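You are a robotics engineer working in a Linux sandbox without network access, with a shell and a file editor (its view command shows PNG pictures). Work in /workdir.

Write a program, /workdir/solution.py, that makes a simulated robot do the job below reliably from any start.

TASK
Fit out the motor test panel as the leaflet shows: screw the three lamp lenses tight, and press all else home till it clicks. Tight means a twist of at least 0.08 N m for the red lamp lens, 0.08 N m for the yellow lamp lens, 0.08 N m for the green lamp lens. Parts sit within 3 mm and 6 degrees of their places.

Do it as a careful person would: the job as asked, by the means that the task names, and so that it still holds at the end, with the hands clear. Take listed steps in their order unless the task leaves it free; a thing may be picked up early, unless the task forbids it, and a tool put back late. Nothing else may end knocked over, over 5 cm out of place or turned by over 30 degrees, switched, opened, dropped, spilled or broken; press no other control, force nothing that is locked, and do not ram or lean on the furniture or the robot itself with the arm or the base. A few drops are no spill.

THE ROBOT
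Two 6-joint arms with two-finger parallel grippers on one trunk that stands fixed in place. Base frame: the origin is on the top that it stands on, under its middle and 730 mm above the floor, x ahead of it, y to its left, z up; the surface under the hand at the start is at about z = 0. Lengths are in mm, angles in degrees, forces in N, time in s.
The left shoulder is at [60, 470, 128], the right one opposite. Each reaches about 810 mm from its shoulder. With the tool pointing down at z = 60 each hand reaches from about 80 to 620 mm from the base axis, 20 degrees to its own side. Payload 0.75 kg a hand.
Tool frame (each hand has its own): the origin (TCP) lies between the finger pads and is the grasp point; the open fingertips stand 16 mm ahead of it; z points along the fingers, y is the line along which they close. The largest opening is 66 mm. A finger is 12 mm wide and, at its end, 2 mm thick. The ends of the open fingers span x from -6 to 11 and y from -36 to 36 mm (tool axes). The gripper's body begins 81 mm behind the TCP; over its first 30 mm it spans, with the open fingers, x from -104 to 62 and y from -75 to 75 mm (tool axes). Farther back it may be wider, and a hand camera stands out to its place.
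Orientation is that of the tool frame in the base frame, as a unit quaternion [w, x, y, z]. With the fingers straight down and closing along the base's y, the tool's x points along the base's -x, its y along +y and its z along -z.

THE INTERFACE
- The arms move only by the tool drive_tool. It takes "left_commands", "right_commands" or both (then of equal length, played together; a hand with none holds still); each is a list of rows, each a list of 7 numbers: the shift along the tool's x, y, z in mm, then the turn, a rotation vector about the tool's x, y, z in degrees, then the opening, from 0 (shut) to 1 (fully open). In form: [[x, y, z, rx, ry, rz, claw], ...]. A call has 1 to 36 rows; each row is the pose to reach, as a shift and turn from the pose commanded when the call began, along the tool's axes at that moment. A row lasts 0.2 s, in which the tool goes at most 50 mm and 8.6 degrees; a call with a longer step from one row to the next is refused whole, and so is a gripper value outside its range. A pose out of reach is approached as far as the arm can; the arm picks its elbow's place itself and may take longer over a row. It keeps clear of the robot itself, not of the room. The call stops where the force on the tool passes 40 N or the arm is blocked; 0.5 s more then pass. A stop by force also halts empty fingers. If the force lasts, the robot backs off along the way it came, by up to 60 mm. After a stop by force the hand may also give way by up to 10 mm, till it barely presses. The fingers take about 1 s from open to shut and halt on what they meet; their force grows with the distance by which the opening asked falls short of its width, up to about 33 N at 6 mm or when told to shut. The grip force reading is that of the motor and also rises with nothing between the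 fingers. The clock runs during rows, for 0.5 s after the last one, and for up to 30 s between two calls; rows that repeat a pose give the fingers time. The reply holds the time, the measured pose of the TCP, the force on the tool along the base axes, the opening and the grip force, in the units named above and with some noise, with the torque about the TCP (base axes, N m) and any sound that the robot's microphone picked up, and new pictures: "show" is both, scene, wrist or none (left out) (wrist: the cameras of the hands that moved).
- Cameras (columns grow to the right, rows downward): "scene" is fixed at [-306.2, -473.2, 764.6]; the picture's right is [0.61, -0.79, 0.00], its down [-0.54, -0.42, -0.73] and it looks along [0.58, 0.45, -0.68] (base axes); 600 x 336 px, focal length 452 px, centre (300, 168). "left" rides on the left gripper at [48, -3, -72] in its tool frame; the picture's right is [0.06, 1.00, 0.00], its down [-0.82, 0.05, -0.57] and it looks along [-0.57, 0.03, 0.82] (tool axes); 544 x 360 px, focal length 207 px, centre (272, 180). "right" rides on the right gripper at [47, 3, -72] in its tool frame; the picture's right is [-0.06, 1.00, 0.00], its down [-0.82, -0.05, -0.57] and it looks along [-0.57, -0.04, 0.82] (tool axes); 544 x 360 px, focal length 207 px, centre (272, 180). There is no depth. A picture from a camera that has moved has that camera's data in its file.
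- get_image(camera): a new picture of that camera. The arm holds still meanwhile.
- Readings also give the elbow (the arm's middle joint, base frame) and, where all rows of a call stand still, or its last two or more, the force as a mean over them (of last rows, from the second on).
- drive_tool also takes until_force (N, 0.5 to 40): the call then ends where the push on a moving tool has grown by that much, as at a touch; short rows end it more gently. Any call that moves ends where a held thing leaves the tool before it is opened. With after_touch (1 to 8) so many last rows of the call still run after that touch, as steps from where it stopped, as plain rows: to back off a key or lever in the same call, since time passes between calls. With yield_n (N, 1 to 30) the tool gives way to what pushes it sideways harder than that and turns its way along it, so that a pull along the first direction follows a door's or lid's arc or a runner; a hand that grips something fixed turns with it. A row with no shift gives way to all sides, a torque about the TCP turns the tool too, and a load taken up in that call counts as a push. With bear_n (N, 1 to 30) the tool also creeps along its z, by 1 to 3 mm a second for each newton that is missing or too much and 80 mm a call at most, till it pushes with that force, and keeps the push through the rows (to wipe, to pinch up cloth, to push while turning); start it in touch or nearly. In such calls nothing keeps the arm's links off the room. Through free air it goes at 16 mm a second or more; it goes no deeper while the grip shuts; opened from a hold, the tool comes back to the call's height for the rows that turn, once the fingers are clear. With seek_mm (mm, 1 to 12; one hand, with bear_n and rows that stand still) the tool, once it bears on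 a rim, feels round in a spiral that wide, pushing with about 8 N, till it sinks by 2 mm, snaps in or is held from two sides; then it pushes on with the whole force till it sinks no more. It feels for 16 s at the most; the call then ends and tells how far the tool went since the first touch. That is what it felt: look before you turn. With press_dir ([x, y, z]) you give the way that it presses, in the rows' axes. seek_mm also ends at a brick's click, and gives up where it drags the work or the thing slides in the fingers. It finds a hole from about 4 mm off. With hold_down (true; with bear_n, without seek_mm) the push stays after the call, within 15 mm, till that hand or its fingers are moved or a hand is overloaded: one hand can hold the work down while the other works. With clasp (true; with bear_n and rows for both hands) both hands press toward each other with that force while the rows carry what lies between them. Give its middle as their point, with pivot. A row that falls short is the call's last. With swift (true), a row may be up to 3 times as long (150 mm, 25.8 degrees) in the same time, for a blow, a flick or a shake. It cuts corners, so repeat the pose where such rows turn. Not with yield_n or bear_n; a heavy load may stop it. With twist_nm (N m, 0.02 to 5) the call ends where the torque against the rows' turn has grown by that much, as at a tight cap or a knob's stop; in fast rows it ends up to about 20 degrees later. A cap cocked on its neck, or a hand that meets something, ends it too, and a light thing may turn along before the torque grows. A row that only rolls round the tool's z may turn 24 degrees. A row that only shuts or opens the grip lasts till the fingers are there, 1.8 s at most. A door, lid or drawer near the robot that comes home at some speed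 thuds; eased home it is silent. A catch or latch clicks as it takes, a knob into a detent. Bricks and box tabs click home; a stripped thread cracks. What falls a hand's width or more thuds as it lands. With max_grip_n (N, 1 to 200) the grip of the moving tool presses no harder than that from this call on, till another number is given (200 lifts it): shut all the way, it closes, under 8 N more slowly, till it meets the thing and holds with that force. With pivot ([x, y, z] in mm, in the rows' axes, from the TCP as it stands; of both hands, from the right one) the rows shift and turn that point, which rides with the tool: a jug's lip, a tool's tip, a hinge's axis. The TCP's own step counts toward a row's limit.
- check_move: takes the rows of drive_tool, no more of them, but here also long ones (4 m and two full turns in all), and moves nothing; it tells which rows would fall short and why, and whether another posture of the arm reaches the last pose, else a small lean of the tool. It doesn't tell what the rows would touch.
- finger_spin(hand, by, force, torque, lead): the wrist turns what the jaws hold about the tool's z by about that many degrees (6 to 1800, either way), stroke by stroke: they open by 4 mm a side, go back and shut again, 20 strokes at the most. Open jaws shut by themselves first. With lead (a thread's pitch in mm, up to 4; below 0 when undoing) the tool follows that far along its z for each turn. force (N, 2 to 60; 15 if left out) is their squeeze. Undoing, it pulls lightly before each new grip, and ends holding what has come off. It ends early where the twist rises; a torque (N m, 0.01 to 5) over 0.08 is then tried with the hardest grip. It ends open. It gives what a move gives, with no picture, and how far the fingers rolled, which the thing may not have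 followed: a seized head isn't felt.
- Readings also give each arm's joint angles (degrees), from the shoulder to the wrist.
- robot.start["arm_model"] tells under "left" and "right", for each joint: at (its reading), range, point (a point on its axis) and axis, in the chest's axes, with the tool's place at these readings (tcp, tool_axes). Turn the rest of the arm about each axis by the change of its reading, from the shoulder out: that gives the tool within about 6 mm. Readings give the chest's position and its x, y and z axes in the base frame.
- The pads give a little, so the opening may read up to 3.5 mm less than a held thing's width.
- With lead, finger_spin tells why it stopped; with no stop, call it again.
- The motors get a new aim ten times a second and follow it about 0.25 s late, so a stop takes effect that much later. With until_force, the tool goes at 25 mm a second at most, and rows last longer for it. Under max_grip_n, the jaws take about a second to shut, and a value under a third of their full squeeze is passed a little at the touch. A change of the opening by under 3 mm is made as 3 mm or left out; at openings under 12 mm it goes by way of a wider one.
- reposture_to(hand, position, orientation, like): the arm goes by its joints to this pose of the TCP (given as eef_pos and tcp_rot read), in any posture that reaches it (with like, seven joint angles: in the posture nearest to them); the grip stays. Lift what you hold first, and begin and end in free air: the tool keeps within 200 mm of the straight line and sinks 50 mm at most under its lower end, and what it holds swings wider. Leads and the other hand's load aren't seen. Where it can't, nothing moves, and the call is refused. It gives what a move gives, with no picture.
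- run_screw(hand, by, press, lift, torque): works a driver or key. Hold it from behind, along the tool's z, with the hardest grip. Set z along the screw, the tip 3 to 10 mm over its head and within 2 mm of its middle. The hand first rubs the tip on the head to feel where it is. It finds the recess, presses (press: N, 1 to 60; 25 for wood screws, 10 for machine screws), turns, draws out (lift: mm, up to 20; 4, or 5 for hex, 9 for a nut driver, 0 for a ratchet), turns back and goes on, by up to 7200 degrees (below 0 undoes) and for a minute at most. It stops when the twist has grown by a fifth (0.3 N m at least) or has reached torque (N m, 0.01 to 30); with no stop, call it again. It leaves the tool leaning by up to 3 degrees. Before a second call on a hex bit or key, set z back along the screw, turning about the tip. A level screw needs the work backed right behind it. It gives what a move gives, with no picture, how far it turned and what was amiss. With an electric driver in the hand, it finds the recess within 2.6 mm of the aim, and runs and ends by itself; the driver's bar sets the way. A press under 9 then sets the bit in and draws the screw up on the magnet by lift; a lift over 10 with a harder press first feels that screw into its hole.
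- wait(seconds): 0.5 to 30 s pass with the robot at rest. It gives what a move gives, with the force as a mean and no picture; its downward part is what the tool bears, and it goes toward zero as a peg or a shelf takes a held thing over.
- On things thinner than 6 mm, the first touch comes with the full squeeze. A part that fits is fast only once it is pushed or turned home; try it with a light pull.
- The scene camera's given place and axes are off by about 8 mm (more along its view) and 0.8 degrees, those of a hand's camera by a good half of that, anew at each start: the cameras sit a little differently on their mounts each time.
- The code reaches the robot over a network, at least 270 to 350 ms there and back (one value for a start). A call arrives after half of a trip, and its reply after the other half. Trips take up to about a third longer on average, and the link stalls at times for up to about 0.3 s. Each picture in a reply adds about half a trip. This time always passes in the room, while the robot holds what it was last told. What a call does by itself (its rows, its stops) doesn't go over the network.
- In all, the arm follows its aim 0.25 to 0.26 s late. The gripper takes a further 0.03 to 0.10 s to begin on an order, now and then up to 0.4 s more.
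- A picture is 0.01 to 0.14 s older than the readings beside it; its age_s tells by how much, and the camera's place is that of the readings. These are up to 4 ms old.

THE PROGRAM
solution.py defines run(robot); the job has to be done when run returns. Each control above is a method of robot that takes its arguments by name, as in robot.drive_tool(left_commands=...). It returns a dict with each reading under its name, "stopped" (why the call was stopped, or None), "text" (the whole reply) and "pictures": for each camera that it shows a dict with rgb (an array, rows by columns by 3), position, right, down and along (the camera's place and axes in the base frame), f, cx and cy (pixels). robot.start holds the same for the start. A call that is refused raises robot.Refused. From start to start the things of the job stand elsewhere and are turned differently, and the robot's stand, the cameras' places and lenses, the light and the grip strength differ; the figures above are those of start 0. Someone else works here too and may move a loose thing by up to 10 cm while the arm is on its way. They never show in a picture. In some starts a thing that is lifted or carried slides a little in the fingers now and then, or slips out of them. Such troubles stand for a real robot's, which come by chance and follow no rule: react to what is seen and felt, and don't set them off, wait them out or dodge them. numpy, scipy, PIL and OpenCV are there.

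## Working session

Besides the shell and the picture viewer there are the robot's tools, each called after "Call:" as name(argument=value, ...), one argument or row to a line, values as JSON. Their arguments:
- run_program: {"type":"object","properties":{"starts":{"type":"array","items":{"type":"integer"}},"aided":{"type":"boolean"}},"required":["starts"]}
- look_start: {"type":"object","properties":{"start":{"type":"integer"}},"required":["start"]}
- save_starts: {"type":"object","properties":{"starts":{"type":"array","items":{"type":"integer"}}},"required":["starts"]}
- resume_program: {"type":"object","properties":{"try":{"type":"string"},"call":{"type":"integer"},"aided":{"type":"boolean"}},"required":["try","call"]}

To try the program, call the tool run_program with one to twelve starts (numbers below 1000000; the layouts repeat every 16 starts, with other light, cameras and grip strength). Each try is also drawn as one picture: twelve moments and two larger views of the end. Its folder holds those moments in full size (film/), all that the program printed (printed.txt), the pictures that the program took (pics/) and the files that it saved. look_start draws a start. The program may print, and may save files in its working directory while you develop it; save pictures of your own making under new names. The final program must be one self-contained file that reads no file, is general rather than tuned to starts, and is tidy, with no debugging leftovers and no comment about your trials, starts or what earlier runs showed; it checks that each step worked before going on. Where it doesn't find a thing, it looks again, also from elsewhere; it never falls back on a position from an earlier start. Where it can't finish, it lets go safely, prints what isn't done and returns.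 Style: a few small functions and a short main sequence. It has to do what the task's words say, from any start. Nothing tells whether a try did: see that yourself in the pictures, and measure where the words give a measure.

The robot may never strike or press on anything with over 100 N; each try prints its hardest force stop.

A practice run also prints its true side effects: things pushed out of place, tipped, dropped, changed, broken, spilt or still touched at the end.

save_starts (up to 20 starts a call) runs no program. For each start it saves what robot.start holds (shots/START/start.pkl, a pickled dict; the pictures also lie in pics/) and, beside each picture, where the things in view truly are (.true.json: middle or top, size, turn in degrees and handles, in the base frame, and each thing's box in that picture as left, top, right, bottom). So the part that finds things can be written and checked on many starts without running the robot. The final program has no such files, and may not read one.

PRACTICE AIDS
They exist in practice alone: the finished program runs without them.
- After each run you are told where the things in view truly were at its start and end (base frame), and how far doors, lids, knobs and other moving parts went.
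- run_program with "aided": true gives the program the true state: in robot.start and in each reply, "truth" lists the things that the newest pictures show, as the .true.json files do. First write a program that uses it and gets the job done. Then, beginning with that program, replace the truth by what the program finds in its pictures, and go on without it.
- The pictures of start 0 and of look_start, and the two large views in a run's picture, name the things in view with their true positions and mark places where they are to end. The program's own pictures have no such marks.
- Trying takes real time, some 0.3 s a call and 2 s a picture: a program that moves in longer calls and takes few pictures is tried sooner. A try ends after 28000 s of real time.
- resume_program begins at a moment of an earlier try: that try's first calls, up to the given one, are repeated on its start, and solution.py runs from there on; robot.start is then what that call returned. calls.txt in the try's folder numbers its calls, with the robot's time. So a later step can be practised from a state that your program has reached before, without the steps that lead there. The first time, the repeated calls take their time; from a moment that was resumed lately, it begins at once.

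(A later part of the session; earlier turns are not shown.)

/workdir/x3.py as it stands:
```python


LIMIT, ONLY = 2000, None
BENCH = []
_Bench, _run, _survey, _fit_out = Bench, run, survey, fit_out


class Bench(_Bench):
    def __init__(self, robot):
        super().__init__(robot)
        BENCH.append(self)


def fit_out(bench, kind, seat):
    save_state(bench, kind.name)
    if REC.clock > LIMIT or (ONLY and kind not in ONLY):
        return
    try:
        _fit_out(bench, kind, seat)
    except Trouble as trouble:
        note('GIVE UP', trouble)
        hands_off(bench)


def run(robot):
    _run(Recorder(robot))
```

```bash
cd /workdir; ls; wc -l src/*.py; cat build.sh; cat src/x3.py; cat ed.py
```

```text
_all.py
a1.py
a2.py
a3.py
a4.py
a5.py
a6.py
a7.py
a8.py
base.py
build.sh
cache
calfits.pkl
calfits2.pkl
dev.py
dry
dry.py
dry2.py
dry_16.txt
dry_2.txt
dry_3.txt
dry_7.txt
e1.py
ed.py
fake.py
layouts
ld.py
mont.py
mounts.pkl
old
panelP.pkl
panelP2.pkl
partfits.pkl
pics
runs
shots
solution.py
src
start0
stiff.pkl
t1.py
t10.py
t11.py
t2.py
t3.py
t4.py
t5.py
t6.py
t7.py
t8.py
t9.py
tab.py
top.txt
v
x1.py
x2.py
x3.py
x4.py
   76 src/a_geom.py
   61 src/b_kin.py
   75 src/c_shape.py
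  148 src/d_parts.py
  161 src/e_fit.py
  193 src/f_hand.py
   79 src/g_find.py
  117 src/h_world.py
  113 src/i_space.py
  109 src/j_plan.py
  163 src/k_look.py
  104 src/l_handle.py
  123 src/m_seat.py
  106 src/n_main.py
  101 src/y_rec.py
 1729 total
#!/bin/bash
# build.sh x1.py : experiment build; build.sh : final build
cd /workdir
if [ -n "$1" ]; then cat src/[a-w]_*.py src/y_rec.py "$@" > solution.py; else cat src/[a-w]_*.py | grep -v '^ *note(' > solution.py; fi
python3 -c "import ast;ast.parse(open('solution.py').read())" && wc -l solution.py
def sub(f,a,b,n=1):
    f='/workdir/'+f;s=open(f).read();assert s.count(a)==n,(f,a,s.count(a));open(f,'w').write(s.replace(a,b))
def cut(f,a,b,new):
    f='/workdir/'+f;s=open(f).read();i=s.index(a);j=s.index(b,i+1) if b else len(s);open(f,'w').write(s[:i]+new+s[j:])cat: src/x3.py: No such file or directory
```

```bash
cd /workdir; cat src/a_geom.py src/b_kin.py src/c_shape.py src/d_parts.py
```

```text
"""Fit out the motor test panel: find each part, stand it up if need be, and push or screw it home."""
import contextlib
import functools
import itertools

import cv2
import numpy as np
from scipy.optimize import least_squares
from scipy.spatial import ConvexHull
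from scipy.spatial.transform import Rotation

cv2.setNumThreads(1)

# ---------------------------------------------------------------- poses (4 x 4 matrices; mm and degrees)
X, Y, Z = np.eye(3)
DOWN = np.diag([-1.0, 1.0, -1.0])


def rot(vector):
    return cv2.Rodrigues(np.radians(np.asarray(vector, float)))[0]


def rotvec(R):
    return np.degrees(Rotation.from_matrix(R[:3, :3]).as_rotvec())


def pose(R=np.eye(3), p=(0, 0, 0)):
    T = np.eye(4)
    T[:3, :3], T[:3, 3] = R, p
    return T


def inv(T):
    return pose(T[:3, :3].T, -T[:3, :3].T @ T[:3, 3])


def apply(T, points):
    return np.asarray(points, float) @ T[:3, :3].T + T[:3, 3]


def shifted(T, by):
    return pose(T[:3, :3], T[:3, 3] + by)


def step(x):
    """The pose made of the shift x[:3] and the rotation vector x[3:]."""
    return pose(rot(x[3:]), x[:3])


def unstep(T):
    return np.r_[T[:3, 3], rotvec(T)]


def squared(T):
    """The same pose, with the rounding errors taken out of its axes."""
    u, _, v = np.linalg.svd(T[:3, :3])
    return pose(u @ v, T[:3, 3])


def between(A, B, share):
    return pose(A[:3, :3] @ rot(share * rotvec(inv(A) @ B)), A[:3, 3] + share * (B[:3, 3] - A[:3, 3]))


def unit(v):
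    return v / (np.linalg.norm(v, axis=-1, keepdims=True) + 1e-12)


def angle(a, b):
    return np.degrees(np.arccos(np.clip(unit(a) @ unit(b), -1, 1)))


def pointing_down(p, yaw=0, lean=0):
    """A tool pose at p; a positive lean raises the camera's side of the hand."""
    return pose(rot(yaw * Z) @ DOWN @ rot(lean * Y), p)


# ---------------------------------------------------------------- the arms' joints
SIDE = {'left': 1, 'right': -1}
UPPER_ARM, FOREARM, HAND_LENGTH, ELBOW_BEND = 305.85, 300.0, 199.75, 11.23
JOINT_LOW, JOINT_HIGH = np.array([-150, -60, 14, -120, 14, -168]), np.array([150, 64, 168, 120, 121, 168])


def shoulder(side):
    return np.array([60.0, 470.0 * side, 128.0])


def turns(degrees, i, j):
    """Rotation matrices, one for each angle, that turn axis i toward axis j."""
    a = np.radians(degrees)
    R = np.zeros(np.shape(a) + (3, 3)) + np.eye(3)
    R[..., i, i] = R[..., j, j] = np.cos(a)
    R[..., j, i], R[..., i, j] = np.sin(a), -np.sin(a)
    return R


def links(side, q):
    """Elbow, wrist and tool pose for joint angles q (one set or many)."""
    waist = turns(-side * q[..., 0], 0, 1)
    elbow = shoulder(side) + UPPER_ARM * (waist @ turns(q[..., 1] + ELBOW_BEND, 2, 0))[..., 2]
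    forearm = waist @ turns(q[..., 1] + q[..., 2], 2, 0)
    wrist = elbow + FOREARM * forearm[..., 2]
    T = np.zeros(q.shape[:-1] + (4, 4)) + np.eye(4)
    T[..., :3, :3] = forearm @ turns(-side * q[..., 3], 0, 1) @ turns(q[..., 4], 2, 0) @ turns(-side * q[..., 5], 0, 1)
    T[..., :3, 3] = wrist + HAND_LENGTH * T[..., :3, 2]
    return elbow, wrist, T


def forward(side, q):
    return links(side, q)[2]


def inverse(side, T):
    """Joint angles for tool poses (one or many); out of reach the arm comes out stretched."""
    w = T[..., :3, 3] - HAND_LENGTH * T[..., :3, 2] - shoulder(side)
    out = np.hypot(w[..., 0], w[..., 1])
    far = np.clip(np.hypot(out, w[..., 2]), 20, UPPER_ARM + FOREARM - 0.01)
    waist = np.degrees(np.arctan2(w[..., 1], w[..., 0]))
    bend = np.degrees(np.arccos((far ** 2 - UPPER_ARM ** 2 - FOREARM ** 2) / (2 * UPPER_ARM * FOREARM)))
    upper = np.degrees(np.arctan2(out, w[..., 2]) - np.arccos((far ** 2 + UPPER_ARM ** 2 - FOREARM ** 2) / (2 * UPPER_ARM * far)))
    W = turns(-upper - bend, 2, 0) @ turns(-waist, 0, 1) @ T[..., :3, :3]
    roll, pitch, spin = np.degrees([np.arctan2(W[..., 1, 2], W[..., 0, 2]), np.arccos(np.clip(W[..., 2, 2], -1, 1)),
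                                    np.arctan2(W[..., 2, 1], -W[..., 2, 0])])
    return np.stack([-side * waist, upper - ELBOW_BEND, bend + ELBOW_BEND, -side * roll, pitch, -side * spin], -1)


def joint_room(q):
    """Degrees left to the nearest joint limit."""
    return np.minimum(q - JOINT_LOW, JOINT_HIGH - q).min(-1)


def jacobian(side, q):
    """Shift and turn of the tool, in base axes, for a degree of each joint."""
    T, moved = forward(side, q), forward(side, q + 0.01 * np.eye(6))
    spin = moved[:, :3, :3] @ T[:3, :3].T
    return np.c_[moved[:, :3, 3] - T[:3, 3], np.degrees(spin[:, [2, 0, 1], [1, 2, 0]])].T / 0.01


# ---------------------------------------------------------------- shapes, made of convex pieces
def box(low, high, round_by=0.0):
    """The corner points of a box; with round_by, of one whose edges are rounded."""
    low, high = np.array(low, float), np.array(high, float)
    signs = np.array(list(itertools.product((-1, 1), repeat=3)))
    ways = unit(np.array([w for w in itertools.product((0, 1), repeat=3) if any(w)], float)) if round_by else np.zeros((1, 3))
    corners = (low + high) / 2 + signs * ((high - low) / 2 - round_by)
    return (corners[:, None] + round_by * signs[:, None] * ways).reshape(-1, 3)


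def lathe(profile, at=(0, 0), sides=32):
    """Points of a body turned about z; profile lists (radius, z)."""
    a = np.arange(sides) * 2 * np.pi / sides
    return np.vstack([np.c_[at[0] + r * np.cos(a), at[1] + r * np.sin(a), np.full(sides, z)] for r, z in profile])


def block(middle, half, heights, round_by=0.1):
    """Points of a rectangle with rounded corners at each of the heights."""
    ring = lathe([(1, 0)], sides=12)[:, :2] @ rot(15 * Z)[:2, :2] / np.cos(np.radians(15))
    ring = round_by * ring + middle + np.sign(ring) * (np.array(half) - round_by)
    return np.vstack([np.c_[ring, np.full(12, z)] for z in heights])


class Piece:
    """A convex body, or a flat mark that shows toward `facing`. Its outline is looked for if it has a tint."""

    def __init__(self, points, tint=None, facing=None):
        self.points, self.tint, self.facing = np.asarray(points, float), tint, facing
        self.middle = (self.points.min(0) + self.points.max(0)) / 2
        self.radius = np.linalg.norm(self.points - self.middle, axis=1).max()
        if facing is None:
            planes = ConvexHull(self.points).equations
            self.planes = planes[np.unique(planes.round(3), axis=0, return_index=True)[1]]

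    def blocks(self, eye, points, grow):
        """Which points this piece, grown by so much, hides from the eye."""
        a = self.planes[:, :3] @ eye + self.planes[:, 3] - grow
        b = points @ self.planes[:, :3].T + self.planes[:, 3] - grow
        t = a / np.where(a == b, 1e-9, a - b)
        return np.where(a > 0, np.where(b < 0, t, 2), 0).max(1) < np.where((a <= 0) & (b > 0), t, 1).min(1)


class Shape(tuple):
    """The pieces of one rigid thing."""

    def __new__(cls, *pieces):
        return super().__new__(cls, pieces)

    def __init__(self, *pieces):
        self.solids = [k for k, piece in enumerate(self) if piece.facing is None]
        self.corners = np.vstack([self[k].points for k in self.solids])
        self.middle = (self.corners.min(0) + self.corners.max(0)) / 2
        self.tints = np.array([piece.tint or '' for piece in self])
        self.balls = np.array([[*self[k].middle, self[k].radius] for k in self.solids])

    def blocks(self, eye, points, grow, owners=-1):
        """Which points are hidden from the eye by a piece that is not their own."""
        rays, to = unit(points - eye), self.balls[:, :3] - eye
        near = (to ** 2).sum(1)[:, None] - (to @ rays.T) ** 2 < (self.balls[:, 3:] + 2 * abs(grow)) ** 2
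        hidden = np.zeros(len(points), bool)
        for i in np.flatnonzero(near.any(1)):
            asked = near[i] & ~hidden & (owners != self.solids[i])
            hidden[asked] = self[self.solids[i]].blocks(eye, points[asked], grow)
        return hidden


class Thing:
    def __init__(self, shape, T):
        self.shape, self.T = shape, T

    @property
    def middle(self):
        return apply(self.T, self.shape.middle)


# ---------------------------------------------------------------- the things of the job
def pins(places):
    return [Piece(lathe([(2, 0), (2, -8), (1, -9)], at, 8), 'brass') for at in places]


def holes(places, z):
    return [Piece(lathe([(2.15, z)], at, 12), 'dark', Z) for at in places]


# Panel and boards have their axes as seen from the robot: x away from it, y to the left, z up from the table.
PANEL_TOP, SOCKET_TOP, FUSE_BASE_TOP, LAMP_DISC_TOP = 33.1, 43.4, 38.6, 36.9
LINK_PLACES = [(0, -35), (0, -70), (0, -105)]
RELAY_PLACES = [(72, -35), (72, -100)]
FUSE_PLACES = [(0, 38), (0, 74), (0, 110)]
LAMP_PLACES = [(-72, 75), (-72, 0), (-72, -75)]
RING_PLACES = [(72, 105), (72, 45)]
LINK_PINS, RELAY_PINS = np.array([(-9.5, 0), (9.5, 0)]), np.array([(9, 0), (-7, 9), (-7, -9)])
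BOARD_TOP, NEST_TOP = 9.0, 20.0
NESTS, LINK_HOLDERS = [(60, -75), (-10, -75)], [(60, 85), (60, 45), (60, 5)]


def panel_shape():
    pieces = [Piece(box((-105.1, -140.1, 2.8), (105.1, 140.1, PANEL_TOP), 3.6), 'grey'),
              Piece(block(FUSE_PLACES[1], (28.9, 50.9), [PANEL_TOP, FUSE_BASE_TOP], 1), 'dark')]
    for at in LINK_PLACES:
        pieces += [Piece(block(at, (20, 11), [PANEL_TOP, SOCKET_TOP - 0.1], 2)),
                   Piece(block(at, (20, 11), [SOCKET_TOP - 0.1], 2), 'light', Z), *holes(LINK_PINS + at, SOCKET_TOP)]
    for at in RELAY_PLACES:
        pieces += [Piece(block(at, (19.9, 19.9), [PANEL_TOP, SOCKET_TOP], 2), 'dark'), *holes(RELAY_PINS + at, SOCKET_TOP + 0.1)]
    for _, y in FUSE_PLACES:
        pieces += [Piece(block((side * x, y), half, [FUSE_BASE_TOP, 49.6])) for side in (-1, 1) for x, half in ((20, (3.7, 9.9)), (27.5, (1.3, 4)))]
    for at in LAMP_PLACES:
        pieces += [Piece(lathe([(15, LAMP_DISC_TOP)], at), 'light', Z), Piece(lathe([(15, PANEL_TOP), (15, LAMP_DISC_TOP - 0.1)], at, 16)),
                   Piece(lathe([(9.3, LAMP_DISC_TOP), (9.3, 42.7)], at, 16), 'brass'), Piece(lathe([(4, 42.7), (4, 51)], at, 8))]
    for at, r in zip(RING_PLACES, (21.35, 18.3)):
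        pieces += [Piece(lathe([(r, 41.8)], at), 'light', Z), Piece(lathe([(r, PANEL_TOP), (r, 41.7)], at, 16))]
    return Shape(*pieces)


def board_shape(*fittings):
    return Shape(Piece(block((0, 0), (110, 115), [0, BOARD_TOP]), 'tan'), Piece(block((-98, 0), (9, 55), [BOARD_TOP + 0.1]), 'grey', Z), *fittings)


def capacitor_shape(r, height, band, band_tint, tint, top_tint):
    return Shape(Piece(lathe([(r + 0.1, z) for z in band]), band_tint), Piece(lathe([(r - 1.6, height + 0.2)]), top_tint, Z),
                 Piece(lathe([(r - 0.5, 0), (r, 0.7), (r, height - 0.7), (r - 0.5, height)]), tint))


def relay_shape(tint, *extras):
    return Shape(Piece(box((-16.9, -16.9, 5), (16.9, 16.9, 44), 1.8), tint), Piece(box((-16.8, -16.8, 0), (16.8, 16.8, 6.1), 0.8), 'dark'),
                 Piece(block((-11, 0), (4, 12.7), [44.5]), 'white', Z), Piece(box((-17.1, -14.1, 25.3), (-17, 14.1, 34.7)), 'grey', -X),
                 *pins(RELAY_PINS), *extras)


def lens_shape(tint):
    profile = [(12.5, 0), (13.4, 16.7), (12.9, 19), (11.6, 21.1), (9.45, 22.9), (6.7, 24.3), (3.5, 25.1), (0.7, 25.4)]
    return Shape(Piece(lathe(profile, sides=24), tint), Piece(lathe([(9.6, -0.1)], sides=24), 'dark', -Z))


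@functools.lru_cache(None)
def finger_shape(gap):
    """Both fingers in the tool's axes: the blade, whose outline is known well, and the bulge behind it."""
    blade = [(-1.4, -0.1, 16), (8.5, -0.1, 16), (-1.4, 1.75, 16), (8.5, 1.75, 16), (18.5, 23.9, -34), (18.5, 5.3, -34),
             (-32.85, 8.8, -70), (-32.85, 28.8, -70), (18.5, 23.9, -70)]
    bulge = [(x, y, z) for x, z, far in [(-20, -32, 24), (18, -32, 24), (27, -40, 33), (28, -60, 36), (20, -85, 36), (-20, -85, 36)]
             for y in (12, far)]
    return Shape(*[Piece((np.array(points) + gap / 2 * Y) * (1, side, 1), tint)
                   for side in (1, -1) for points, tint in ((blade, 'dark'), (bulge, None))])


PANEL = panel_shape()
FUSE_BOARD = board_shape(*[Piece(block((x, y), (4.5, 11), [BOARD_TOP, 23])) for x in (-25, -65) for y in (5, -40, -85)])
RELAY_BOARD = board_shape(*[Piece(block(at, (21, 21), [BOARD_TOP, NEST_TOP])) for at in NESTS],
                          *[Piece(block(at, (20, 11), [BOARD_TOP, NEST_TOP])) for at in LINK_HOLDERS],
                          *holes([pin + at for at in LINK_HOLDERS for pin in LINK_PINS], NEST_TOP + 0.1))
LEAFLET = Shape(Piece([(x, y, z) for x, z in ((-96, 0), (50, 265), (96, 0)) for y in (-210, 210)], 'white'))
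TRUNK = Shape(Piece(lathe([(60, 0), (60, 400)])),
              *[Piece(lathe([(r, 0), (r, top)], (60, y))) for y in (-470, 470) for r, top in ((116, 20), (106, 142), (78, 200))])

UPRIGHT, LYING, FLAT, OVERTURNED = np.eye(3), rot(90 * Y), rot(90 * X), rot(180 * X)
ROUND, HALF_TURN, KEYED = range(0, 360, 15), (0, 180), (0,)
ALONG_X, ALONG_Y, ALONG_Z = rot(-90 * Z) @ DOWN, DOWN, FLAT  # the line along which the fingers close
LEANS = [0, 20, -20, 35, -35, 40, -40, 45, -45, 50, -50, 55, -55, 70, -70, 90, -90]


def grips(R, width, heights, leans, depths, cost=0.0):
    """Ways to hold a part, as (tool pose in its axes, width, cost). The tool is turned by R and then leans. Its pads
    close on the point of the part's axis at one of the heights, which lies so deep behind the fingertips."""
    found = []
    for (i, height), lean, depth, roll in itertools.product(enumerate(heights), leans, depths, (0, 180)):
        turned, pad = R @ rot(lean * Y) @ rot(roll * Z), (3.5 * min(1, 6 / depth), 0, 16 - depth)
        found.append((pose(turned, height * Z - turned @ pad), width, cost + 0.1 * i + 0.6 * (1 - depth / max(depths)) ** 2))
    return found


class Kind:
    """A sort of part. Its first piece has the tint by which it is spotted. It may be found in any of the attitudes, and
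    put down in the rests or on the stands. Its entry is how high over its seat it is when it first meets the socket."""

    def __init__(self, name, shape, spins, attitudes, rests, holds, seats, entry, stands=()):
        self.name, self.shape, self.attitudes, self.rests, self.entry = name, shape, attitudes, rests, entry
        self.spins = np.array([pose(rot(spin * Z)) for spin in spins])
        self.round, self.patch = len(spins) > 2, np.prod(np.sort(np.ptp(shape[0].points, axis=0))[[0, 2]])
        self.grips, self.widths, self.grip_costs = map(np.array, zip(*holds))
        self.seats, self.stands = seats, [pose(p=(*at, NEST_TOP)) for at in stands]


def seats_at(places, z, R=UPRIGHT):
    return [pose(R, (*at, z)) for at in places]


def capacitor(name, shape, place):
    width, _, height = np.ptp(shape.corners, axis=0)
    holds = grips(ALONG_Y, width, height * np.array([0.6, 0.45, 0.75]), LEANS + [180, 135, -135], (14, 10, 6))
    holds += grips(ALONG_Z, height, [height / 2], [0], (8, 4), 2)
    return Kind(name, shape, ROUND, [LYING, UPRIGHT, OVERTURNED], [UPRIGHT, LYING], holds, seats_at([place], PANEL_TOP), 8.7)


def relay(name, shape, place):
    sides = [LYING @ rot(turn * Z) for turn in (0, 90, 180, 270)]
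    holds = [grip for closing in (ALONG_X, ALONG_Y) for grip in grips(closing, 34, (25, 18, 33), LEANS, (14, 8))]
    return Kind(name, shape, KEYED, sides + [UPRIGHT], sides, holds, seats_at([place], SOCKET_TOP), 9, NESTS)


def lens(tint, place):
    holds = grips(ALONG_Y, 27, (12, 15, 9), LEANS + [180, 135, -135, 130, -130, 140, -140], (8, 5, 3))
    return Kind(tint + ' lamp lens', lens_shape(tint), ROUND, [UPRIGHT, LYING, OVERTURNED], [UPRIGHT, LYING], holds, seats_at([place], LAMP_DISC_TOP), 5.8)


BLACK_CAPACITOR = capacitor('black capacitor', capacitor_shape(17.8, 59.6, (26.7, 45.1), 'yellow', 'dark', 'light'), RING_PLACES[0])
WHITE_CAPACITOR = capacitor('white capacitor', capacitor_shape(15, 51.7, (23.6, 38.1), 'blue', 'white', None), RING_PLACES[1])
RELAY = relay('orange relay', relay_shape('orange'), RELAY_PLACES[0])
TIMER = relay('blue timer', relay_shape('blue', Piece(lathe([(7.2, 44), (7.2, 47.9)], (5, 0), 16), 'dark')), RELAY_PLACES[1])
FUSE = Kind('fuse', Shape(*[Piece(lathe([(6.7, -z), (6.7, z)], sides=16), tint) for z, tint in ((3.5, 'red'), (16, 'white'), (25.3, 'grey'))]),
            ROUND, [LYING], [LYING],
            grips(ALONG_Y, 13.5, (0, 6, -6, 12, -12), (90, 70, 110, 50, 130), (5.5, 4, 2.5)) + grips(ALONG_Z, 51, [0], [0], (5, 3), 1),
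            seats_at(np.array(FUSE_PLACES) - (0.4, 0), FUSE_BASE_TOP + 9.4, LYING), 8.6)
COVER = Kind('fuse cover', Shape(Piece(box((-6.5, -20, 27), (6.5, 20, 43.2), 2), 'dark'), Piece(box((-32.2, -54.1, 0), (32.2, 54.1, 28)), 'grey')),
             HALF_TURN, [UPRIGHT], [UPRIGHT], grips(ALONG_X, 13, [37], (0, 20, -20, 35, -35), [6]), seats_at(FUSE_PLACES[1:2], PANEL_TOP), 5.5)
LINK = Kind('link plug', Shape(Piece(box((-15.7, -6.5, 0), (15.7, 6.5, 19.3), 1.2), 'red'), *pins(LINK_PINS)), HALF_TURN,
            [FLAT, UPRIGHT, LYING, OVERTURNED], [FLAT],
            grips(ALONG_X, 31.5, (10, 13), LEANS + [180, 135, -135], (7, 4.5, 3, 1)) + grips(ALONG_Y, 13, [10], LEANS, (7, 4.5), 0.3)
            + grips(ALONG_Z, 19.3, [9.7], (0, 20, -20, 180, 160, -160), (3, 1), 1),
            seats_at(LINK_PLACES, SOCKET_TOP), 9)
LENSES = [lens(tint, place) for tint, place in zip(('red', 'yellow', 'green'), LAMP_PLACES)]
LEAFLET_ORDER = [BLACK_CAPACITOR, WHITE_CAPACITOR, RELAY, TIMER, FUSE, COVER, LINK, *LENSES]
```

```bash
cd /workdir; cat src/e_fit.py src/f_hand.py
```

```text
# ---------------------------------------------------------------- fitting shapes to the edges in pictures
TINTS = {
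    'red': (0.04, 0.30, lambda r, g, b: r - g - np.maximum(g - b, 0)),
    'orange': (0.07, 0.18, lambda r, g, b: np.minimum(r - g, g - b)),
    'yellow': (0.06, 0.18, lambda r, g, b: np.minimum(r, g) - b - 0.6 * np.maximum(r - g, 0)),
    'green': (0.04, 0.18, lambda r, g, b: g - np.maximum(r, b)),
    'blue': (0.0, 0.12, lambda r, g, b: b - np.maximum(r, g)),
    'brass': (0.06, 0.26, lambda r, g, b: (r + g) / 2 - b),
    'tan': (-0.02, 0.10, lambda r, g, b: r - b)}


def tint_level(tint, rgb):
    """A number that is higher inside a piece of this tint than around it."""
    r, g, b = rgb[..., 0], rgb[..., 1], rgb[..., 2]
    total = r + g + b + 24
    if tint in TINTS:
        low, high, chroma = TINTS[tint]
        return np.clip((chroma(r, g, b) / total - low) / (high - low), 0, 1)
    if tint in ('dark', 'light'):
        return np.log(total / 300) * (0.8 if tint == 'light' else -0.8)
    least = np.minimum(np.minimum(r, g), b)
    colour = (np.maximum(np.maximum(r, g), b) - least) / total
    return 1 - 7 * colour if tint == 'grey' else np.log((least + 8) / 100) - 3 * colour


class View:
    """A picture, the camera's pose, and the things of the hand that stand in the way."""

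    def __init__(self, picture, T, in_hand=(), balance=1.0):
        self.picture, self.T, self.in_hand, self.levels = picture, T, list(in_hand), {}
        self.rgb, self.balance = np.asarray(picture['rgb'], np.float32), np.float32(balance)
        self.f, self.centre = picture['f'], np.array([picture['cx'], picture['cy']]) - 0.5

    def project(self, points):
        """Pixels and depths of points that are given in the camera's axes."""
        return points[..., :2] / np.maximum(points[..., 2:], 1) * self.f + self.centre, points[..., 2]

    def pixels(self, points):
        return self.project(apply(inv(self.T), points))

    def holds(self, uv, margin=0):
        return ((uv > margin) & (uv < np.array(self.rgb.shape[1::-1]) - 1 - margin)).all(-1)

    def colours(self, uv, tint=None):
        """The colours at a table of pixels, or the smoothed level of one tint."""
        if tint and tint not in self.levels:
            self.levels[tint] = cv2.GaussianBlur(tint_level(tint, self.rgb * self.balance), (0, 0), 1.0)
        found = cv2.remap(self.levels[tint] if tint else self.rgb, uv.astype(np.float32), None, cv2.INTER_LINEAR, borderMode=cv2.BORDER_REPLICATE)
        return found if tint else found * self.balance

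    def hidden(self, points, others=(), grow=1.5):
        """Which points are behind the hand or behind one of the other things."""
        out = np.zeros(len(points), bool)
        for thing in [*self.in_hand, *others]:
            back = inv(thing.T)
            out |= thing.shape.blocks(apply(back, self.T[:3, 3]), apply(back, points), grow)
        return out

    def shows(self, points, others=()):
        return self.holds(self.pixels(points)[0], 3) & ~self.hidden(points, others)


def outline(shape, T, view, others=(), spacing=3.0, grow=1.5):
    """Points on the visible outlines of a shape, their outward normals in the picture, and where they come from."""
    to_camera = inv(view.T) @ T
    eye = inv(to_camera)[:3, 3]
    found = []
    for k, piece in enumerate(shape):
        if piece.tint is None or (piece.facing is not None and unit(eye - piece.middle) @ piece.facing < 0.2):
            continue
        uv, depth = view.project(apply(to_camera, piece.points))
        front = np.flatnonzero(depth > 5)
        if len(front) < 3:
            continue
        a = front[cv2.convexHull(uv[front].astype(np.float32), returnPoints=False)[:, 0]]
        b = np.roll(a, -1)
        along = uv[b] - uv[a]
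        run = np.r_[0, np.cumsum(np.minimum(np.linalg.norm(along, axis=1), 300))]
        at = np.arange(0.5, int(np.clip(run[-1] / spacing, 8, 400))) * run[-1] / int(np.clip(run[-1] / spacing, 8, 400))
        i = np.minimum(np.searchsorted(run, at, 'right') - 1, len(a) - 1)
        w = (at - run[i]) / (run[i + 1] - run[i] + 1e-9)
        points = piece.points[a[i]] + w[:, None] * (piece.points[b[i]] - piece.points[a[i]])
        found.append(np.c_[points, unit(along[i]) @ [[0, -1], [1, 0]], np.full(len(i), k), a[i], b[i], w])
    found = np.vstack(found) if found else np.zeros((0, 9))
    found = found[view.holds(view.project(apply(to_camera, found[:, :3]))[0], 3)]
    found = found[~shape.blocks(eye, found[:, :3], -0.25, found[:, 5])]
    return found[~view.hidden(apply(T, found[:, :3]), others, grow)]


def find_edges(shape, samples, uv, view, reach):
    """For each outline point: how far out along its normal the picture's edge lies, and how clear that edge is."""
    t = np.arange(-reach - 2.5, reach + 2.6, 0.5)
    rgb = view.colours(uv[:, None] + t[:, None] * samples[:, None, 3:5])
    tints = shape.tints[samples[:, 5].astype(int)]
    level = np.zeros(rgb.shape[:2])
    for tint in set(tints):
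        level[tints == tint] = tint_level(tint, rgb[tints == tint])
    drop = (level[:, :-6] + level[:, 1:-5] - level[:, 5:-1] - level[:, 6:])[:, 2:-2] / 2
    best = np.argmax(np.sqrt(np.clip(drop, 0, 1)) * (1 - 0.5 * (t[5:-5] / (reach + 1)) ** 2), 1)
    rows = np.arange(len(uv))[:, None]
    near = rgb[rows, best[:, None] + np.arange(1, 10)]
    slope = np.einsum('nsc,nc->ns', near[:, :-1] - near[:, 1:], unit(near[:, 1] - near[:, -2]))
    slope = np.maximum(slope - 0.25 * slope.max(1, keepdims=True), 0) + 1e-6
    fine = slope @ np.arange(-1.75, 2, 0.5) / slope.sum(1)
    return t[5 + best] + fine, np.clip((drop[rows[:, 0], best] - 0.06) / 0.25, 0, 1)


class Fit:
    """A fitted pose; `match` is the share of its outline that lies on edges, `known` its information matrix."""

    def __init__(self, T, match=0.0, count=0, known=np.zeros((6, 6))):
        self.T, self.match, self.count, self.known = T, match, count, known
        self.score = (match - 0.4) * count


def fit(shape, T, views, spread, frame=None, reaches=(8, 5, 3, 2, 2), others=(), spacing=3.0, grow=1.5, expected=None):
    """Move a shape onto the edges in the views. It may stray from the expected pose by about `spread` in `frame`."""
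    expected = T if expected is None else expected
    frame = pose(p=expected[:3, 3]) if frame is None else frame
    prior = np.diag(1 / np.asarray(spread, float) ** 2)
    for reach in reaches:
        rows, gaps, clear = [], [], []
        for view in views:
            samples = outline(shape, T, view, others, spacing, grow)
            if not len(samples):
                continue
            world = apply(T, samples[:, :3])
            uv, depth = view.pixels(world)
            gap, sure = find_edges(shape, samples, uv, view, reach)
            normal = np.c_[samples[:, 3:5], -((uv - view.centre) * samples[:, 3:5]).sum(1) / view.f] * (view.f / depth)[:, None]
            normal = normal @ view.T[:3, :3].T @ frame[:3, :3]
            rows.append(np.c_[normal, np.radians(np.cross(apply(inv(frame), world), normal))])
            gaps.append(gap)
            clear.append(sure)
        if sum(map(len, gaps)) < 6:
            return Fit(T)
        J, gap, clear = np.vstack(rows), np.concatenate(gaps), np.concatenate(clear)
        strayed, x = unstep(inv(frame) @ T @ inv(expected) @ frame), np.zeros(6)
        for width in reach * np.array([0.6, 0.4, 0.25, 0.25]):
            weight = clear / (1 + ((gap - J @ x) / width) ** 2) ** 2 / (0.35 * reach) ** 2
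            known = J.T @ (J * weight[:, None])
            x = np.linalg.solve(known + prior, J.T @ (weight * gap) - prior @ strayed)
        T = squared(frame @ step(x) @ inv(frame) @ T)
    return Fit(T, np.mean(np.minimum(2 * clear, 1) * np.exp(-(gap - J @ x) ** 2 / 1.5)), len(gap), known)


def slide(shape, T, views, reach, others=(), spacing=3.0, steps=6):
    """The level shift of a shape that puts most of its outline on edges: the score and the shifted pose."""
    shifts = np.linspace(-reach, reach, 2 * steps + 1)
    shifts = np.array(list(itertools.product(shifts, shifts, [0])))
    score = np.zeros(len(shifts))
    for view in views:
        samples = outline(shape, T, view, others, spacing)
        uv = view.project(apply(inv(view.T) @ T, samples[:, :3])[:, None] + shifts @ view.T[:3, :3])[0]
        tints = shape.tints[samples[:, 5].astype(int)]
        for tint in set(tints):
            at, out = uv[tints == tint], 2 * samples[tints == tint, None, 3:5]
            score += (np.clip((view.colours(at - out, tint) - view.colours(at + out, tint)) / 0.3, -1, 1) - 0.25).sum(0)
    return score.max(), shifted(T, shifts[score.argmax()])


# ---------------------------------------------------------------- a hand: where it truly is, and how it is moved
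FULL_GAP = 66.0
# The readings are off by six joint offsets and by a shift and turn of the arm about its shoulder.
USUAL_ERRORS = np.array([0, 0.2, 0, 0, 0.15, 0, 0, 0, 0.4, 0, -0.3, 0])
ERROR_SPREAD = np.array([0.6, 0.5, 0.5, 2.6, 1.7, 2.8, 6, 4, 1.5, 0.3, 0.4, 0.4])
STIFFNESS = np.radians([43, 265, 227, 78, 37, 10.4])  # N m for a degree that a joint is held off its command


class Trouble(Exception):
    """A step did not work out."""


def sag_and_friction(q):
    """For each joint, in degrees: how far the arm's weight bends it, and how far it trails a moving command."""
    s, c = np.sin(np.radians(q)), np.cos(np.radians(q))
    fore_s, fore_c = np.sin(np.radians(q[1] + q[2])), np.cos(np.radians(q[1] + q[2]))
    reach = (UPPER_ARM * np.sin(np.radians(q[1] + ELBOW_BEND)) + FOREARM * fore_s + 100 * (fore_s * c[4] + fore_c * s[4] * c[3])) / 500
    sag = [0, 1.62 * reach - 0.19, 0.36, -0.41 * fore_s * s[3] * s[4], 0.33 * (fore_s * c[3] * c[4] + fore_c * s[4]), -0.07]
    return np.array(sag), np.array([0.17, 0.35 + 0.79 * abs(reach), 0.44, 0.13, 0.19, 0.28])


def pose_gap(A, B):
    """Shift and turn from pose A to pose B, in base axes."""
    return np.r_[B[:3, 3] - A[:3, 3], rotvec(B[:3, :3] @ A[:3, :3].T)]


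class Hand:
    def __init__(self, robot, name):
        self.robot, self.name, self.side = robot, name, SIDE[name]
        self.errors, self.balance = USUAL_ERRORS, np.ones(3)
        self.claw, self.load, self.clicked, self.shunned = 1.0, None, False, []
        self.read(robot.start)
        self.lose_aim()
        self.goal = self.q
        picture = robot.start['pictures'][name]
        camera = squared(pose(np.array([picture['right'], picture['down'], picture['along']]).T, picture['position']))
        self.mount = inv(forward(self.side, self.q)) @ camera

    def read(self, reply):
        """Take in a reply. The joint angles come rounded, so the pose reading refines them."""
        self.reply, self.gap = reply, reply[self.name + '_finger_gap']
        self.force = np.array(reply[self.name + '_contact_force'])
        heard = str(reply.get('heard'))
        self.clicked = (self.clicked or 'snap' in heard or 'click' in heard) and 'pop' not in heard
        q = np.array(reply[self.name + '_joint angles'])[[0, 1, 3, 4, 5, 6]]
        T = pose(Rotation.from_quat(np.roll(reply[self.name + '_tcp_rot'], -1)).as_matrix(), reply[self.name + '_eef_pos'])
        weights = np.array([10, 10, 10, 15, 15, 15])
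        J = jacobian(self.side, q) * weights[:, None]
        self.q = q + np.linalg.solve(J.T @ J + np.eye(6) / 0.035 ** 2, J.T @ (weights * pose_gap(forward(self.side, q), T)))

    def stand(self, errors):
        return pose(p=shoulder(self.side)) @ step(errors[6:]) @ pose(p=-shoulder(self.side))

    def tool(self, q, errors=None):
        """The tool's true pose at these joint readings."""
        errors = self.errors if errors is None else errors
        return self.stand(errors) @ forward(self.side, q + errors[:6])

    def joints(self, T):
        return inverse(self.side, inv(self.stand(self.errors)) @ T) - self.errors[:6]

    @property
    def T(self):
        return self.tool(self.q)

    def find_mount(self, views):
        """Find how the camera truly sits on the hand, from where the fingers show in its pictures."""
        bare, fingers = [View(view.picture, self.mount) for view in views], finger_shape(round(views[0].gap))
        tries = [fit(fingers, pose(p=self.mount[:3, :3] @ (a, b, 0)), bare, (3, 3, 6, 0.3, 0.3, 0.3), self.mount, (16, 12, 8, 5, 3, 2),
                     spacing=8, expected=np.eye(4)) for a, b in ((0, 0), (4, 4), (4, -4), (-4, 4), (-4, -4))]
        self.mount = inv(max(tries, key=lambda found: found.match).T) @ self.mount

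    def view(self, picture, q, gap):
        tool = self.tool(q)
        view = View(picture, tool @ self.mount, [Thing(finger_shape(round(gap)), tool)], self.balance)
        view.hand, view.q, view.gap = self, q, gap
        return view

    def renewed(self, view):
        """An earlier view, placed by what is now known about the arm."""
        return self.view(view.picture, view.q, view.gap)

    def look(self):
        """The view from here: the picture that came with the last move, or else a new one."""
        pictures = self.reply.pop('pictures', None) or self.robot.get_image(camera=self.name)['pictures']
        return self.view(pictures[self.name], self.q, self.gap)

    def lose_aim(self):
        """Rows count from the last command. At the start and after a stop that can only be guessed."""
        self.aim, self.aim_known = forward(self.side, self.q - sag_and_friction(self.q)[0]), False

    def anchor(self):
        """Make the last command a known one, by sending the arm to where it is."""
        self.lose_aim()
        turn = np.roll(Rotation.from_matrix(self.aim[:3, :3]).as_quat(), 1)
        with contextlib.suppress(self.robot.Refused):
            self.read(self.robot.reposture_to(hand=self.name, position=self.aim[:3, 3].tolist(), orientation=turn.tolist(),
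                                              like=list(self.reply[self.name + '_joint angles'])))
            self.aim_known = not self.reply['stopped']

    def play(self, poses, show='none'):
        """Command poses as rows, in as many calls as that takes. Returns why the robot stopped, if it did."""
        while poses:
            rows = [[*unstep(inv(self.aim) @ T).tolist(), self.claw] for T in poses[:36]]
            count = next((k for k, row in enumerate(rows) if np.linalg.norm(row[3:6]) > 166), len(rows))
            count = count if count == len(poses) else max(1, min(count, len(poses) - 5))
            self.aim, poses = poses[count - 1], poses[count:]
            self.read(self.robot.drive_tool(**{self.name + '_commands': rows[:count]}, show='none' if poses else show))
            if self.reply['stopped'] or 'out of reach' in self.reply['text']:
                self.lose_aim()
                return self.reply['stopped'] or 'a pose is out of reach'

    def send(self, commands, show='none'):
        """Play joint commands, with rows between them where they lie too far apart."""
        poses = []
        for last, T in itertools.pairwise([self.aim, *forward(self.side, np.array(commands))]):
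            gap = pose_gap(last, T)
            count = int(max(np.linalg.norm(gap[:3]) / 49, np.linalg.norm(gap[3:]) / 8.4)) + 1
            poses += [between(last, T, (k + 1) / count) for k in range(count)]
        return self.play(poses, show)

    def roll(self, by, stride=16):
        """Turn the hand about its own axis, clockwise as seen from behind. Returns the twist that resists it then:
        the mean of the torque reading and of what the wrist's lag tells."""
        stopped = self.play([self.aim @ pose(rot(turn * Z)) for turn in np.linspace(0, by, int(abs(by) / stride) + 2)[1:]])
        if stopped:
            raise Trouble(f'the {self.name} hand was stopped: {stopped}')
        lag = self.side * (self.q - inverse(self.side, self.aim))[5] - sag_and_friction(self.q)[1][5]
        return (lag * STIFFNESS[5] - self.T[:3, 2] @ self.reply[self.name + '_torque']) / 2

    def fly(self, route, gap=None, show='none'):
        """Move through free air."""
        if not self.aim_known:
            self.anchor()
        self.goal = route[-1]
        self.drive(route, 200, gap, show)

    def drive(self, route, speed, gap=None, show='none'):
        """Pass through joint positions, leading each joint by its sag and friction, and come to rest without strain."""
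        self.claw = self.claw if gap is None else float(np.clip(gap / FULL_GAP, 0, 1))
        commands = []
        for a, b in zip([self.q, *route], route):
            moves = [pose_gap(*pair) for pair in itertools.pairwise(forward(self.side, np.linspace(a, b, 7)))]
            count = int(max(np.linalg.norm(moves, axis=1).sum() / speed * 5, np.linalg.norm(np.array(moves)[:, 3:], axis=1).sum() / 7.4)) + 1
            for q in np.linspace(a, b, count + 1)[1:]:
                sag, friction = sag_and_friction(q)
                commands.append(q - sag + friction * np.clip((b - a) / 0.05, -1, 1))
        stopped = self.send(commands + commands[-1:] * 2 + [q - sag], show)
        if stopped:
            raise Trouble(f'the {self.name} hand was stopped: {stopped}')

    def line(self, T, speed=100, **options):
        """Go straight to a pose."""
        count = int(np.linalg.norm(pose_gap(self.T, T)) / (speed / 5.2)) + 1
        self.drive([self.joints(between(self.T, T, (k + 1) / count)) for k in range(count)], speed, **options)

    def push(self, T, force, through=None, circle=0):
        """Push straight down through a point, at the hand's present height over T; with circle, feel round meanwhile.
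        The joints are springs, so each is commanded past its place by as much as its share of the load bends it."""
        T = shifted(T, (self.T[2, 3] - T[2, 3]) * Z)
        q = self.joints(T)
        J, (sag, friction) = jacobian(self.side, q), sag_and_friction(q)
        lever = np.zeros(3) if through is None else through - T[:3, 3]
        bend = J.T @ np.r_[np.degrees(-Z), np.cross(lever, -Z)] * force / 1000 / STIFFNESS
        bend += 0.6 * friction * np.clip(np.linalg.solve(J, np.r_[-Z, 0, 0, 0]) / 0.05, -1, 1) * min(force / 3, 1)
        now = inverse(self.side, self.aim)
        commands = list(np.linspace(now, q - sag + bend, 2 + int(np.abs(q - sag + bend - now).max() / 0.8))[1:])
        for turn in np.radians(np.arange(0, 721, 45) if circle else []):
            out, on = (np.linalg.solve(J, np.r_[np.cos(a), np.sin(a), 0, 0, 0, 0]) for a in (turn, turn + 1.2))
            commands.append(q - sag + bend + circle * min(1, 0.4 + turn / 8) * out + friction * (1, 0.5, 0.5, 1, 1, 1) * np.clip(on / 0.1, -1, 1))
        return self.send(commands + [q - sag + bend] * 3)

    def settle(self, T, within, tries=5):
        """Correct small misses until the tool is this close to its place, seen from above."""
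        for _ in range(tries):
            if np.linalg.norm(pose_gap(self.T, T)[:3] * (1, 1, 0.4)) < within:
                return
            self.line(T)

    def set_gap(self, gap, squeeze=200):
        """Move the fingers alone."""
        self.claw = float(np.clip(gap / FULL_GAP, 0, 1))
        self.read(self.robot.drive_tool(**{self.name + '_commands': [[0, 0, 0, 0, 0, 0, self.claw]] * 2}, max_grip_n=squeeze))

    def setbacks_near(self, qs):
        """For each joint position, how often something went wrong close to it."""
        return sum(np.abs(qs - q).max(-1) < 15 for q in self.shunned)

    def holds(self, width):
        """Whether the shut fingers stand as far apart as on a thing of this width."""
        return width - 5 < self.gap < width + 3
```

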